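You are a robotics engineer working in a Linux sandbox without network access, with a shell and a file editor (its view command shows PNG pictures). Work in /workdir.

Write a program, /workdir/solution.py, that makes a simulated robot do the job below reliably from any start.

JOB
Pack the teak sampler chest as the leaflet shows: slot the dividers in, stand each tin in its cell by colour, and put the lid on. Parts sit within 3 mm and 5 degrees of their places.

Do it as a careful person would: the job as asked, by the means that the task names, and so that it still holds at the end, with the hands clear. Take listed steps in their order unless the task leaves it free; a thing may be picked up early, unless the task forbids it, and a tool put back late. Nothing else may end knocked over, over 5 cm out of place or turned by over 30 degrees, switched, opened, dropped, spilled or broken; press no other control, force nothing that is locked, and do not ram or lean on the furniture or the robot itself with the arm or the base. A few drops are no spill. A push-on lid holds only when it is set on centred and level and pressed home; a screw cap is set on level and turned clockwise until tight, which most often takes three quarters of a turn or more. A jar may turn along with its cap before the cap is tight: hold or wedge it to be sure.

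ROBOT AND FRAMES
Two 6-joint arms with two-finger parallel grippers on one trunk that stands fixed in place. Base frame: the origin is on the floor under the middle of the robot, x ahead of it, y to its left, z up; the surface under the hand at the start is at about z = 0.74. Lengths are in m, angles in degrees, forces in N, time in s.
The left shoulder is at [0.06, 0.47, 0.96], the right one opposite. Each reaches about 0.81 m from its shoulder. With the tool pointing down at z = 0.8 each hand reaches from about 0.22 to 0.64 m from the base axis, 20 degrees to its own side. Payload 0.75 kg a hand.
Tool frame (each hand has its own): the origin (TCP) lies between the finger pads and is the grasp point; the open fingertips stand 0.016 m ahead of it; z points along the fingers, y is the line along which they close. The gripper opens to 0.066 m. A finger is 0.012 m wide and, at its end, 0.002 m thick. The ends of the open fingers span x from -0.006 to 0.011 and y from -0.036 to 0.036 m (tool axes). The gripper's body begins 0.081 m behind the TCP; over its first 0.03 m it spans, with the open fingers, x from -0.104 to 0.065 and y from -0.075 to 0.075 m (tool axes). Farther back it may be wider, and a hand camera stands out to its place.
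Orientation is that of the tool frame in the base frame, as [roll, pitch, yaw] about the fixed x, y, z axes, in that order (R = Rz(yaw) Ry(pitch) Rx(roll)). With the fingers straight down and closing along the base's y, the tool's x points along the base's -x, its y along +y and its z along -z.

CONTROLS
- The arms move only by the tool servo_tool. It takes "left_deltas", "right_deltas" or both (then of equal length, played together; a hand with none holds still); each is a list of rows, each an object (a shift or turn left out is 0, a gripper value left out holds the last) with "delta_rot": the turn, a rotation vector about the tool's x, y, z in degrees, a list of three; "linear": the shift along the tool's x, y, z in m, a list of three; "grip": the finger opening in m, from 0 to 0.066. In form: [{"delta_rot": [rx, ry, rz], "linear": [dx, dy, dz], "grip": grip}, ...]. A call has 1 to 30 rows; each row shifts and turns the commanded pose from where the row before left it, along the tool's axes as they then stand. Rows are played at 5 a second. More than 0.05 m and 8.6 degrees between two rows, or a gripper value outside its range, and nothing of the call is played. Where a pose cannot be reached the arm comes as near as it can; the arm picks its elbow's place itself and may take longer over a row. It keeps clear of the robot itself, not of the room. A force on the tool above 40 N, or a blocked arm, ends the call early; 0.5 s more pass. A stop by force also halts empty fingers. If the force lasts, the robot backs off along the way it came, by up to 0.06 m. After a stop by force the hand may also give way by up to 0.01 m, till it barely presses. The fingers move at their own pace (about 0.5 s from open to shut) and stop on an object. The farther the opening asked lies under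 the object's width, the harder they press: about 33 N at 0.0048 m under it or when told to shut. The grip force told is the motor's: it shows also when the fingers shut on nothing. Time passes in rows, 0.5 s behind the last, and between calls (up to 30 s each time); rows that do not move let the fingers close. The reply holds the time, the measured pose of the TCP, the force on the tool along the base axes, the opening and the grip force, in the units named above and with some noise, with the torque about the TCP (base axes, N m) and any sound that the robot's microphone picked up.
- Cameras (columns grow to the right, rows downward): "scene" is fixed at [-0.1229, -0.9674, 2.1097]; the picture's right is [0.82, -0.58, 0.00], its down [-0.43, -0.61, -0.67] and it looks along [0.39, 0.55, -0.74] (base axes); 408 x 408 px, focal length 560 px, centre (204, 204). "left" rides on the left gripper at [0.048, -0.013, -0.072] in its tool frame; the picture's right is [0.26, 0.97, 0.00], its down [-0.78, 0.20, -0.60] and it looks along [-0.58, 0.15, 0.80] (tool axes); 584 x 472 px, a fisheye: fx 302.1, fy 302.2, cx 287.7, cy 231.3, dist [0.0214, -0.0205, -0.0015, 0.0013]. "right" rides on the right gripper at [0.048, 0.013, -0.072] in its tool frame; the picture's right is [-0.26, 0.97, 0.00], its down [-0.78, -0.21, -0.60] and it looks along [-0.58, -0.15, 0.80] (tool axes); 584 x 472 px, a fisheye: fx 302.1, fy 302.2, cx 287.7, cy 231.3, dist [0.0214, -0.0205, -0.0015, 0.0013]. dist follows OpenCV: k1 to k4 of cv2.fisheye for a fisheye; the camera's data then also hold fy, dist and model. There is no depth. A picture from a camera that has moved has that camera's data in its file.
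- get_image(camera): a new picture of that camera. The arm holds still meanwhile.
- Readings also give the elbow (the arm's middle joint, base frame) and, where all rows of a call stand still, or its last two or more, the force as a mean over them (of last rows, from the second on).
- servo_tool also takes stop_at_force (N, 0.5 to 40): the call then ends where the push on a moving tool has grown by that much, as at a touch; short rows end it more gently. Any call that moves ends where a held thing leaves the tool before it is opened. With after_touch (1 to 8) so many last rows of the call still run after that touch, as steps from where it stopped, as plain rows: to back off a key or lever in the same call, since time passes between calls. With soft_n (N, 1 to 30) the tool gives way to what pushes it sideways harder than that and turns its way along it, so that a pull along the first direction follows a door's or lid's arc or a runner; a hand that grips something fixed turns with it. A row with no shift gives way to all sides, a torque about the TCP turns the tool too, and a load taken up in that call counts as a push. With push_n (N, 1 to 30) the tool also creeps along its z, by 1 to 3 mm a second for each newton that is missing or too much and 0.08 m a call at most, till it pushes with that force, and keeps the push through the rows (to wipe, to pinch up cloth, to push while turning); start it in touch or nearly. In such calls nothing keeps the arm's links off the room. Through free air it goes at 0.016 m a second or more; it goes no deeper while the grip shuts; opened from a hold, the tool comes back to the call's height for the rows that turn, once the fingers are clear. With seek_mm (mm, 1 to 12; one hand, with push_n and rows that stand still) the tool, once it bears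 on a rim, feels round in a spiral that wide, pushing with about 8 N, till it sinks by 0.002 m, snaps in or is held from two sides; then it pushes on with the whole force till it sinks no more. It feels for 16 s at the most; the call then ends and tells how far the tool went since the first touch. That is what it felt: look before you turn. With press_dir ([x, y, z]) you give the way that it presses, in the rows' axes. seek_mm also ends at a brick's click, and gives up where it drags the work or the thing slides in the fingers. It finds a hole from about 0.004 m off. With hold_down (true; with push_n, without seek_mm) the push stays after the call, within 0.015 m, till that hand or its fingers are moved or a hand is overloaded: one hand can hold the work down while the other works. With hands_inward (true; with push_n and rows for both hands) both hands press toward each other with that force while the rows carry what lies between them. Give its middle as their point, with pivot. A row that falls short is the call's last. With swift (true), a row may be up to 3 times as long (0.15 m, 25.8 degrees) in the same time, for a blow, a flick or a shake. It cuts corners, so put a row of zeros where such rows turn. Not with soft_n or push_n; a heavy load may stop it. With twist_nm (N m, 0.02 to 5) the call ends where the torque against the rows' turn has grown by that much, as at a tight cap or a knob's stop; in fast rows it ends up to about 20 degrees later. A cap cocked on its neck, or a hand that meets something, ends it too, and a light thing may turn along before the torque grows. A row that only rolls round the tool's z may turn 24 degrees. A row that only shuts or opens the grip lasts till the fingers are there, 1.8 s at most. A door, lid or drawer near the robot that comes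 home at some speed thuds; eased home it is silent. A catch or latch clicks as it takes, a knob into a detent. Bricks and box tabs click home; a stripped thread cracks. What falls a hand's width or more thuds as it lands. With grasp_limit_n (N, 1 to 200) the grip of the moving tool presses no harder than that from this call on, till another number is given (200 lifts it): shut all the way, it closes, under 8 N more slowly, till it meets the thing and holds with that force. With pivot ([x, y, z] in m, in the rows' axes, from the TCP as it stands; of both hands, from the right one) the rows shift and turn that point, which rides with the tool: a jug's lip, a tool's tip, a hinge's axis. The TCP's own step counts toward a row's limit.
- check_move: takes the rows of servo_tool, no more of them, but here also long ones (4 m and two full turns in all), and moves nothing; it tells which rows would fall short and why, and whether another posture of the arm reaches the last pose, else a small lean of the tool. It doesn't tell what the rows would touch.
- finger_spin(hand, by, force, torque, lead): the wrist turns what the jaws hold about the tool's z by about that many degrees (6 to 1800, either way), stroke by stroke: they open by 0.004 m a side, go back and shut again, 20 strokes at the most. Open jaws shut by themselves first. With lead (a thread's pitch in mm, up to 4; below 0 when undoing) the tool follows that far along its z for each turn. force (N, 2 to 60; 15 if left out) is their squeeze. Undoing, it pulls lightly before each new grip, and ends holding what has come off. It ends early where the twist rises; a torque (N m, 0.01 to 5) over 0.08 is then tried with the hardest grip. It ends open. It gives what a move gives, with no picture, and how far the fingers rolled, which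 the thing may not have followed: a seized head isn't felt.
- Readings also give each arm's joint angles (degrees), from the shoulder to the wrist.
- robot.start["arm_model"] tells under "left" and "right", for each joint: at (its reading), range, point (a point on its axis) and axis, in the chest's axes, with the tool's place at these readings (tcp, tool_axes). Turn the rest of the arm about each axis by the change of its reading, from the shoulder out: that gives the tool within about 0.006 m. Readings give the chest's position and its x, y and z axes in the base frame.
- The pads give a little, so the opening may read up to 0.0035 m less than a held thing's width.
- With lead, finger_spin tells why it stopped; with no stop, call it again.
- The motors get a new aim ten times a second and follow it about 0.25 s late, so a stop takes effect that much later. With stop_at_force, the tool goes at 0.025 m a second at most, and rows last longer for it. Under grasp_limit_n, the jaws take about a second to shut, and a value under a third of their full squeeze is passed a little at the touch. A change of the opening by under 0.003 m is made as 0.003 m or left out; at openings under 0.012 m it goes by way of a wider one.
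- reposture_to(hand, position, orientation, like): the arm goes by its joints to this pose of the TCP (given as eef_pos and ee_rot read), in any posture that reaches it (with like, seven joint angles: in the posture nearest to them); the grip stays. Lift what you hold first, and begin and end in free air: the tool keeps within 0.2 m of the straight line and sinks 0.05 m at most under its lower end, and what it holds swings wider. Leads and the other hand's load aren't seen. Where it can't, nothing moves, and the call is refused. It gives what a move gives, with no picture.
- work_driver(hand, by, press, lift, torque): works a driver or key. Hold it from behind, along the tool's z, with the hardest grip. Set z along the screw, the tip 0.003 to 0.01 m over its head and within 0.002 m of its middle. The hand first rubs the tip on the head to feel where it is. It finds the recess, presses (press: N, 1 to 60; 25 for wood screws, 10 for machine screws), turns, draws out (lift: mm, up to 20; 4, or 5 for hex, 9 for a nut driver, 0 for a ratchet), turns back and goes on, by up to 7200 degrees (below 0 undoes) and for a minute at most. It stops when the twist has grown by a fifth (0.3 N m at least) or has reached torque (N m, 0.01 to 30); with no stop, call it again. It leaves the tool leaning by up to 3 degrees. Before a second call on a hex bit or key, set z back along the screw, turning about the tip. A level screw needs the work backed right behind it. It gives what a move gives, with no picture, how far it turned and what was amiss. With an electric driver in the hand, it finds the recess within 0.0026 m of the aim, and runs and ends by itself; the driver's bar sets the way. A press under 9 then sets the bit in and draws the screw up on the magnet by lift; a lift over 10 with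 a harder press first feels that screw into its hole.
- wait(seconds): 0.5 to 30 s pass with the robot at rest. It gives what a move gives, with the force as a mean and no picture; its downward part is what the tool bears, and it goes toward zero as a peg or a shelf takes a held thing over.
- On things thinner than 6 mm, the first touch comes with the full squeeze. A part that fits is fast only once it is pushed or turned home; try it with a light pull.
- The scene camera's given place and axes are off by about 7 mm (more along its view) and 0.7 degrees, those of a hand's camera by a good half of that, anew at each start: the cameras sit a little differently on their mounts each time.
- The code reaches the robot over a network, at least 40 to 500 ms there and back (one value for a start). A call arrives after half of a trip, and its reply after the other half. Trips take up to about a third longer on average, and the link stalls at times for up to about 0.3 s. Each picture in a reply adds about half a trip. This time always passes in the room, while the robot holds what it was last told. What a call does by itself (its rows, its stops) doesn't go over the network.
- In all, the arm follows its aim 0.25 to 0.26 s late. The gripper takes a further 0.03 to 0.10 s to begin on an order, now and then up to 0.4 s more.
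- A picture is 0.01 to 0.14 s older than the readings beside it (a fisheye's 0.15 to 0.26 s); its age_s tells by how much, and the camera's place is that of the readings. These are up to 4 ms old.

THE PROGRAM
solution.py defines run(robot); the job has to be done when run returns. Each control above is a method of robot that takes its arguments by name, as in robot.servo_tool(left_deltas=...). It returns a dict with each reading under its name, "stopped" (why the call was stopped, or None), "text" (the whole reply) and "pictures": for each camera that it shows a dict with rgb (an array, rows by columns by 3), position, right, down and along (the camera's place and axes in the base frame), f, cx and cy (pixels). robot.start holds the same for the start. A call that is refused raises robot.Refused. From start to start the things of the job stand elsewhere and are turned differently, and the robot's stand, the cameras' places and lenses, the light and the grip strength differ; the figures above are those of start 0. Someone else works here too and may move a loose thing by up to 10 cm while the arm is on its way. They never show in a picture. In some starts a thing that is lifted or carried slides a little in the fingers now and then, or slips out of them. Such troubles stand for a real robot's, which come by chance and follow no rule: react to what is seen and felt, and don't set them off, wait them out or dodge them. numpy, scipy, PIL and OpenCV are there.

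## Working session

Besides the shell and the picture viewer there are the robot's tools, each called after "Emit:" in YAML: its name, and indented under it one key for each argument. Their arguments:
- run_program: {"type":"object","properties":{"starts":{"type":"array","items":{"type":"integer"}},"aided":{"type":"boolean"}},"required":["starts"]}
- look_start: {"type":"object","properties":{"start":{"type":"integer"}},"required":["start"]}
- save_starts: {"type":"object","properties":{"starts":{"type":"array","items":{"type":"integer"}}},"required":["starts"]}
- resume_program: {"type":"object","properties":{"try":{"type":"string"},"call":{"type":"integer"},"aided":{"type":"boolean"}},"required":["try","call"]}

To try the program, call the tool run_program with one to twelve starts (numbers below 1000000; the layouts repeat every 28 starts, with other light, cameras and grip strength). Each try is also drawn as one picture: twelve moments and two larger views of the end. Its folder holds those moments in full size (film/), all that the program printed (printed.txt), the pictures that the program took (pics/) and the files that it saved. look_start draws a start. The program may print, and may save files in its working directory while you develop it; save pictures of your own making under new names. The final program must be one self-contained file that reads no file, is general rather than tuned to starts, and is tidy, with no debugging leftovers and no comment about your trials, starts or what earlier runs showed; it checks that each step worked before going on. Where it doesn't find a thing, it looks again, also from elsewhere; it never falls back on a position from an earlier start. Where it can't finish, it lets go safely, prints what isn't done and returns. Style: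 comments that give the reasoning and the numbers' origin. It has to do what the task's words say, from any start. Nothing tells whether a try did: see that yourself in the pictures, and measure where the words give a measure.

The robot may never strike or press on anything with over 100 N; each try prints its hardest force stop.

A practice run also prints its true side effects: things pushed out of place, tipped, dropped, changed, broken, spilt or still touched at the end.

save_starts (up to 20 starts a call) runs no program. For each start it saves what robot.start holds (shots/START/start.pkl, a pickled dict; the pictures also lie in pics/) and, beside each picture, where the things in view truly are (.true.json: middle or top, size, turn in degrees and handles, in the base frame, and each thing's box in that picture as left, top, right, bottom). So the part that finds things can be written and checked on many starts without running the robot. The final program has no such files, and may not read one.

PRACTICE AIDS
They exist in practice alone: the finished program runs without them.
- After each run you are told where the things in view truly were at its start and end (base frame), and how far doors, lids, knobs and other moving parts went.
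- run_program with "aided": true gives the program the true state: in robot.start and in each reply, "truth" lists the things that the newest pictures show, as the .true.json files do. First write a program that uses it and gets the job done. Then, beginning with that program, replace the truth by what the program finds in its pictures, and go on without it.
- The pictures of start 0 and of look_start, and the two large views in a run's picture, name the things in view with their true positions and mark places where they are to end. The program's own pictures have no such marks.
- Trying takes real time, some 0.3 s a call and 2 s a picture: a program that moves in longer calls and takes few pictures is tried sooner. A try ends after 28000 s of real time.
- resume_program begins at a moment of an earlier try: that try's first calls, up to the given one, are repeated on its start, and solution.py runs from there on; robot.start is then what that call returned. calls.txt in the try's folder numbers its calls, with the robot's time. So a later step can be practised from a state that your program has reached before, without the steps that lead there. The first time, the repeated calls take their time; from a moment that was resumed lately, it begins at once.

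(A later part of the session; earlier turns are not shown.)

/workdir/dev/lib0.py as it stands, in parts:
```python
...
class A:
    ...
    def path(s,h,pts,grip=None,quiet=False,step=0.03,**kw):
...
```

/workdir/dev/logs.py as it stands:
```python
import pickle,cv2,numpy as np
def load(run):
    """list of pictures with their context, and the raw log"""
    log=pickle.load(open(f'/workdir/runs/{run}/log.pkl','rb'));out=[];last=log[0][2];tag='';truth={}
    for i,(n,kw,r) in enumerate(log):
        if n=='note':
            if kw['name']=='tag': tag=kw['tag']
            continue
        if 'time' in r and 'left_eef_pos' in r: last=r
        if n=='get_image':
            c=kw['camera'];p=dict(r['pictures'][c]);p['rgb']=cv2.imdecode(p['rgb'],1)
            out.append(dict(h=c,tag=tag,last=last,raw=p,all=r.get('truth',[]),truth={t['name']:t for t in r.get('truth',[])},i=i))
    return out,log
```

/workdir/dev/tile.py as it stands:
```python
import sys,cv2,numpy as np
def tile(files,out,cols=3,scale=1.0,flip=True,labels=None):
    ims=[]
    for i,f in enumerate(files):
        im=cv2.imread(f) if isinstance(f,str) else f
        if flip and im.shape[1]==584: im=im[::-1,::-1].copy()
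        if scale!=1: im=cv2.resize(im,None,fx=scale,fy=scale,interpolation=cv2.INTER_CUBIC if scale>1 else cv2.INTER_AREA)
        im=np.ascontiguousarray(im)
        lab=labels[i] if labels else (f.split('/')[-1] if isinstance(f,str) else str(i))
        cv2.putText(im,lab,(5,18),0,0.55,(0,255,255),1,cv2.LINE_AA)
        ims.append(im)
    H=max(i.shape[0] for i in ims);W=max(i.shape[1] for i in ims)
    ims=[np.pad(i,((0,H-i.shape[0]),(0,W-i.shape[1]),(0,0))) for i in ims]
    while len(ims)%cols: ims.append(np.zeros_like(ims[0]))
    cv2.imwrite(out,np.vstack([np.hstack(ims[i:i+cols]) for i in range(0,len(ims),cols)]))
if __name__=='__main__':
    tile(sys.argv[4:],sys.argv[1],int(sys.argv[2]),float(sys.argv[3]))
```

View /workdir/runs/011_start2/film.png

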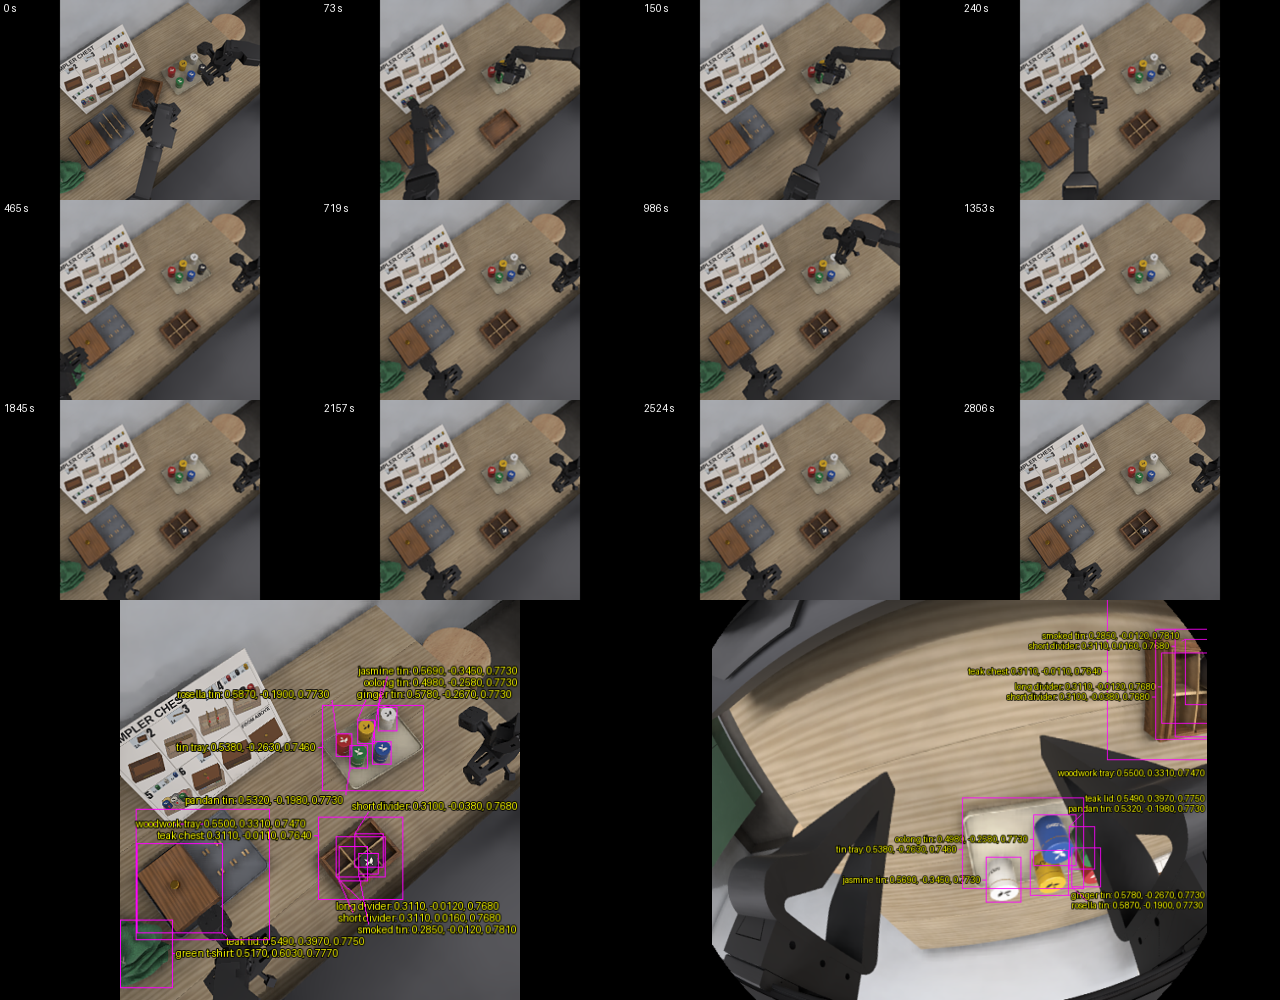

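```bash
cd /workdir; ls runs/011_start2/film; ls -la --time-style=full-iso runs/011_start2 runs/011_start0; cat > /tmp/b.py <<'EOF'
import sys;sys.path.insert(0,'/workdir/dev')
from lib import *
log=pickle.load(open(f'/workdir/runs/011_start2/log.pkl','rb'));c=0
for n,kw,r in log:
    if n=='note': continue
    if 30<=c<=42: print(c,n,r.get('left_eef_pos'),r.get('right_eef_pos'),[t['centre'] for t in r.get('truth',[]) if t['name']=='pandan tin'])
    c+=1
EOF
python3 /tmp/b.py
```

```text
00_0s.png
01_73s.png
02_150s.png
03_240s.png
04_465s.png
05_719s.png
06_986s.png
07_1353s.png
08_1845s.png
09_2157s.png
10_2524s.png
11_2806s.png
runs/011_start0:
total 273472
drwxr-xr-x  4 agent agent      4096 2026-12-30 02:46:13.101171169 +0000 .
drwxr-xr-x 18 agent agent      4096 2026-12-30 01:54:25.017040075 +0000 ..
-rw-r--r--  1 agent agent     35000 1970-01-01 00:00:00.000000000 +0000 calls.txt
drwxr-xr-x  2 agent agent      4096 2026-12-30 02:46:12.989171165 +0000 film
-rw-r--r--  1 agent agent   1111270 1970-01-01 00:00:00.000000000 +0000 film.png
-rw-r--r--  1 agent agent 278764836 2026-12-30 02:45:07.493168402 +0000 log.pkl
drwxr-xr-x  2 agent agent     36864 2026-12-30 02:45:03.699876961 +0000 pics
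-rw-r--r--  1 agent agent         0 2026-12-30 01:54:24.681040061 +0000 printed.txt
-rw-r--r--  1 agent agent     58776 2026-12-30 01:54:24.241071802 +0000 solution.py

runs/011_start2:
total 280388
drwxr-xr-x  4 agent agent      4096 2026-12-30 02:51:14.069183864 +0000 .
drwxr-xr-x 18 agent agent      4096 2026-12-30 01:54:25.017040075 +0000 ..
-rw-r--r--  1 agent agent     37109 1970-01-01 00:00:00.000000000 +0000 calls.txt
drwxr-xr-x  2 agent agent      4096 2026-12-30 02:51:13.961183859 +0000 film
-rw-r--r--  1 agent agent   1204986 1970-01-01 00:00:00.000000000 +0000 film.png
-rw-r--r--  1 agent agent 285745328 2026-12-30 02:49:54.509180508 +0000 log.pkl
drwxr-xr-x  2 agent agent     36864 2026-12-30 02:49:51.219827361 +0000 pics
-rw-r--r--  1 agent agent         0 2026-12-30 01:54:25.324120137 +0000 printed.txt
-rw-r--r--  1 agent agent     58776 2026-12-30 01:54:25.021672620 +0000 solution.py
30 servo_tool [0.5173, -0.0256, 0.7872] [0.2683, -0.3314, 0.935] [[0.507, -0.18, 0.773]]
31 servo_tool [0.3205, -0.0222, 0.8005] [0.2683, -0.3314, 0.9351] [[0.507, -0.18, 0.773]]
32 servo_tool [0.2565, -0.0089, 0.8072] [0.2683, -0.3314, 0.9352] [[0.507, -0.18, 0.773]]
33 servo_tool [0.2583, -0.0075, 0.7877] [0.2683, -0.3314, 0.9352] [[0.507, -0.18, 0.773]]
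34 servo_tool [0.2591, -0.0072, 0.7872] [0.2682, -0.3313, 0.9352] [[0.507, -0.18, 0.773]]
35 servo_tool [0.2562, -0.0079, 0.867] [0.2683, -0.3313, 0.9353] [[0.507, -0.18, 0.773]]
36 servo_tool [0.2773, 0.007, 0.8987] [0.2683, -0.3313, 0.9354] [[0.507, -0.18, 0.773]]
37 get_image None None [[0.507, -0.18, 0.773]]
38 servo_tool [0.2712, 0.3159, 0.9465] [0.2683, -0.3313, 0.9355] [[0.507, -0.18, 0.773]]
39 servo_tool [0.2699, 0.3168, 0.9467] [0.4665, -0.1856, 0.8578] [[0.532, -0.198, 0.773]]
40 servo_tool [0.2696, 0.317, 0.9466] [0.4684, -0.185, 0.8404] [[0.532, -0.198, 0.773]]
41 get_image None None [[0.532, -0.198, 0.773]]
42 servo_tool [0.5568, 0.2546, 0.8523] [0.4679, -0.1856, 0.8394] [[0.532, -0.198, 0.773]]
```

```bash
cd /workdir; df -h . | tail -1; nproc; python3 - <<'EOF'
import pickle
# keep only the useful first part of the two long logs
for r,lim in (('011_start0',150),('011_start2',600)):
    log=pickle.load(open(f'runs/{r}/log.pkl','rb'));out=[];c=-1
    for e in log:
        if e[0]!='note': c+=1
        if c>lim: break
        out.append(e)
    pickle.dump(out,open(f'runs/{r}/log.pkl','wb'))
EOF
rm -rf runs/011_*/pics; du -sh runs shots; python3 dev/shots.py 011_start2 "[536,540,546,549,551,554,556,558,562]" 3 1
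```

```text
/dev/vda        252G  3.0G   79G   4% /
2
591M	runs
148M	shots
```

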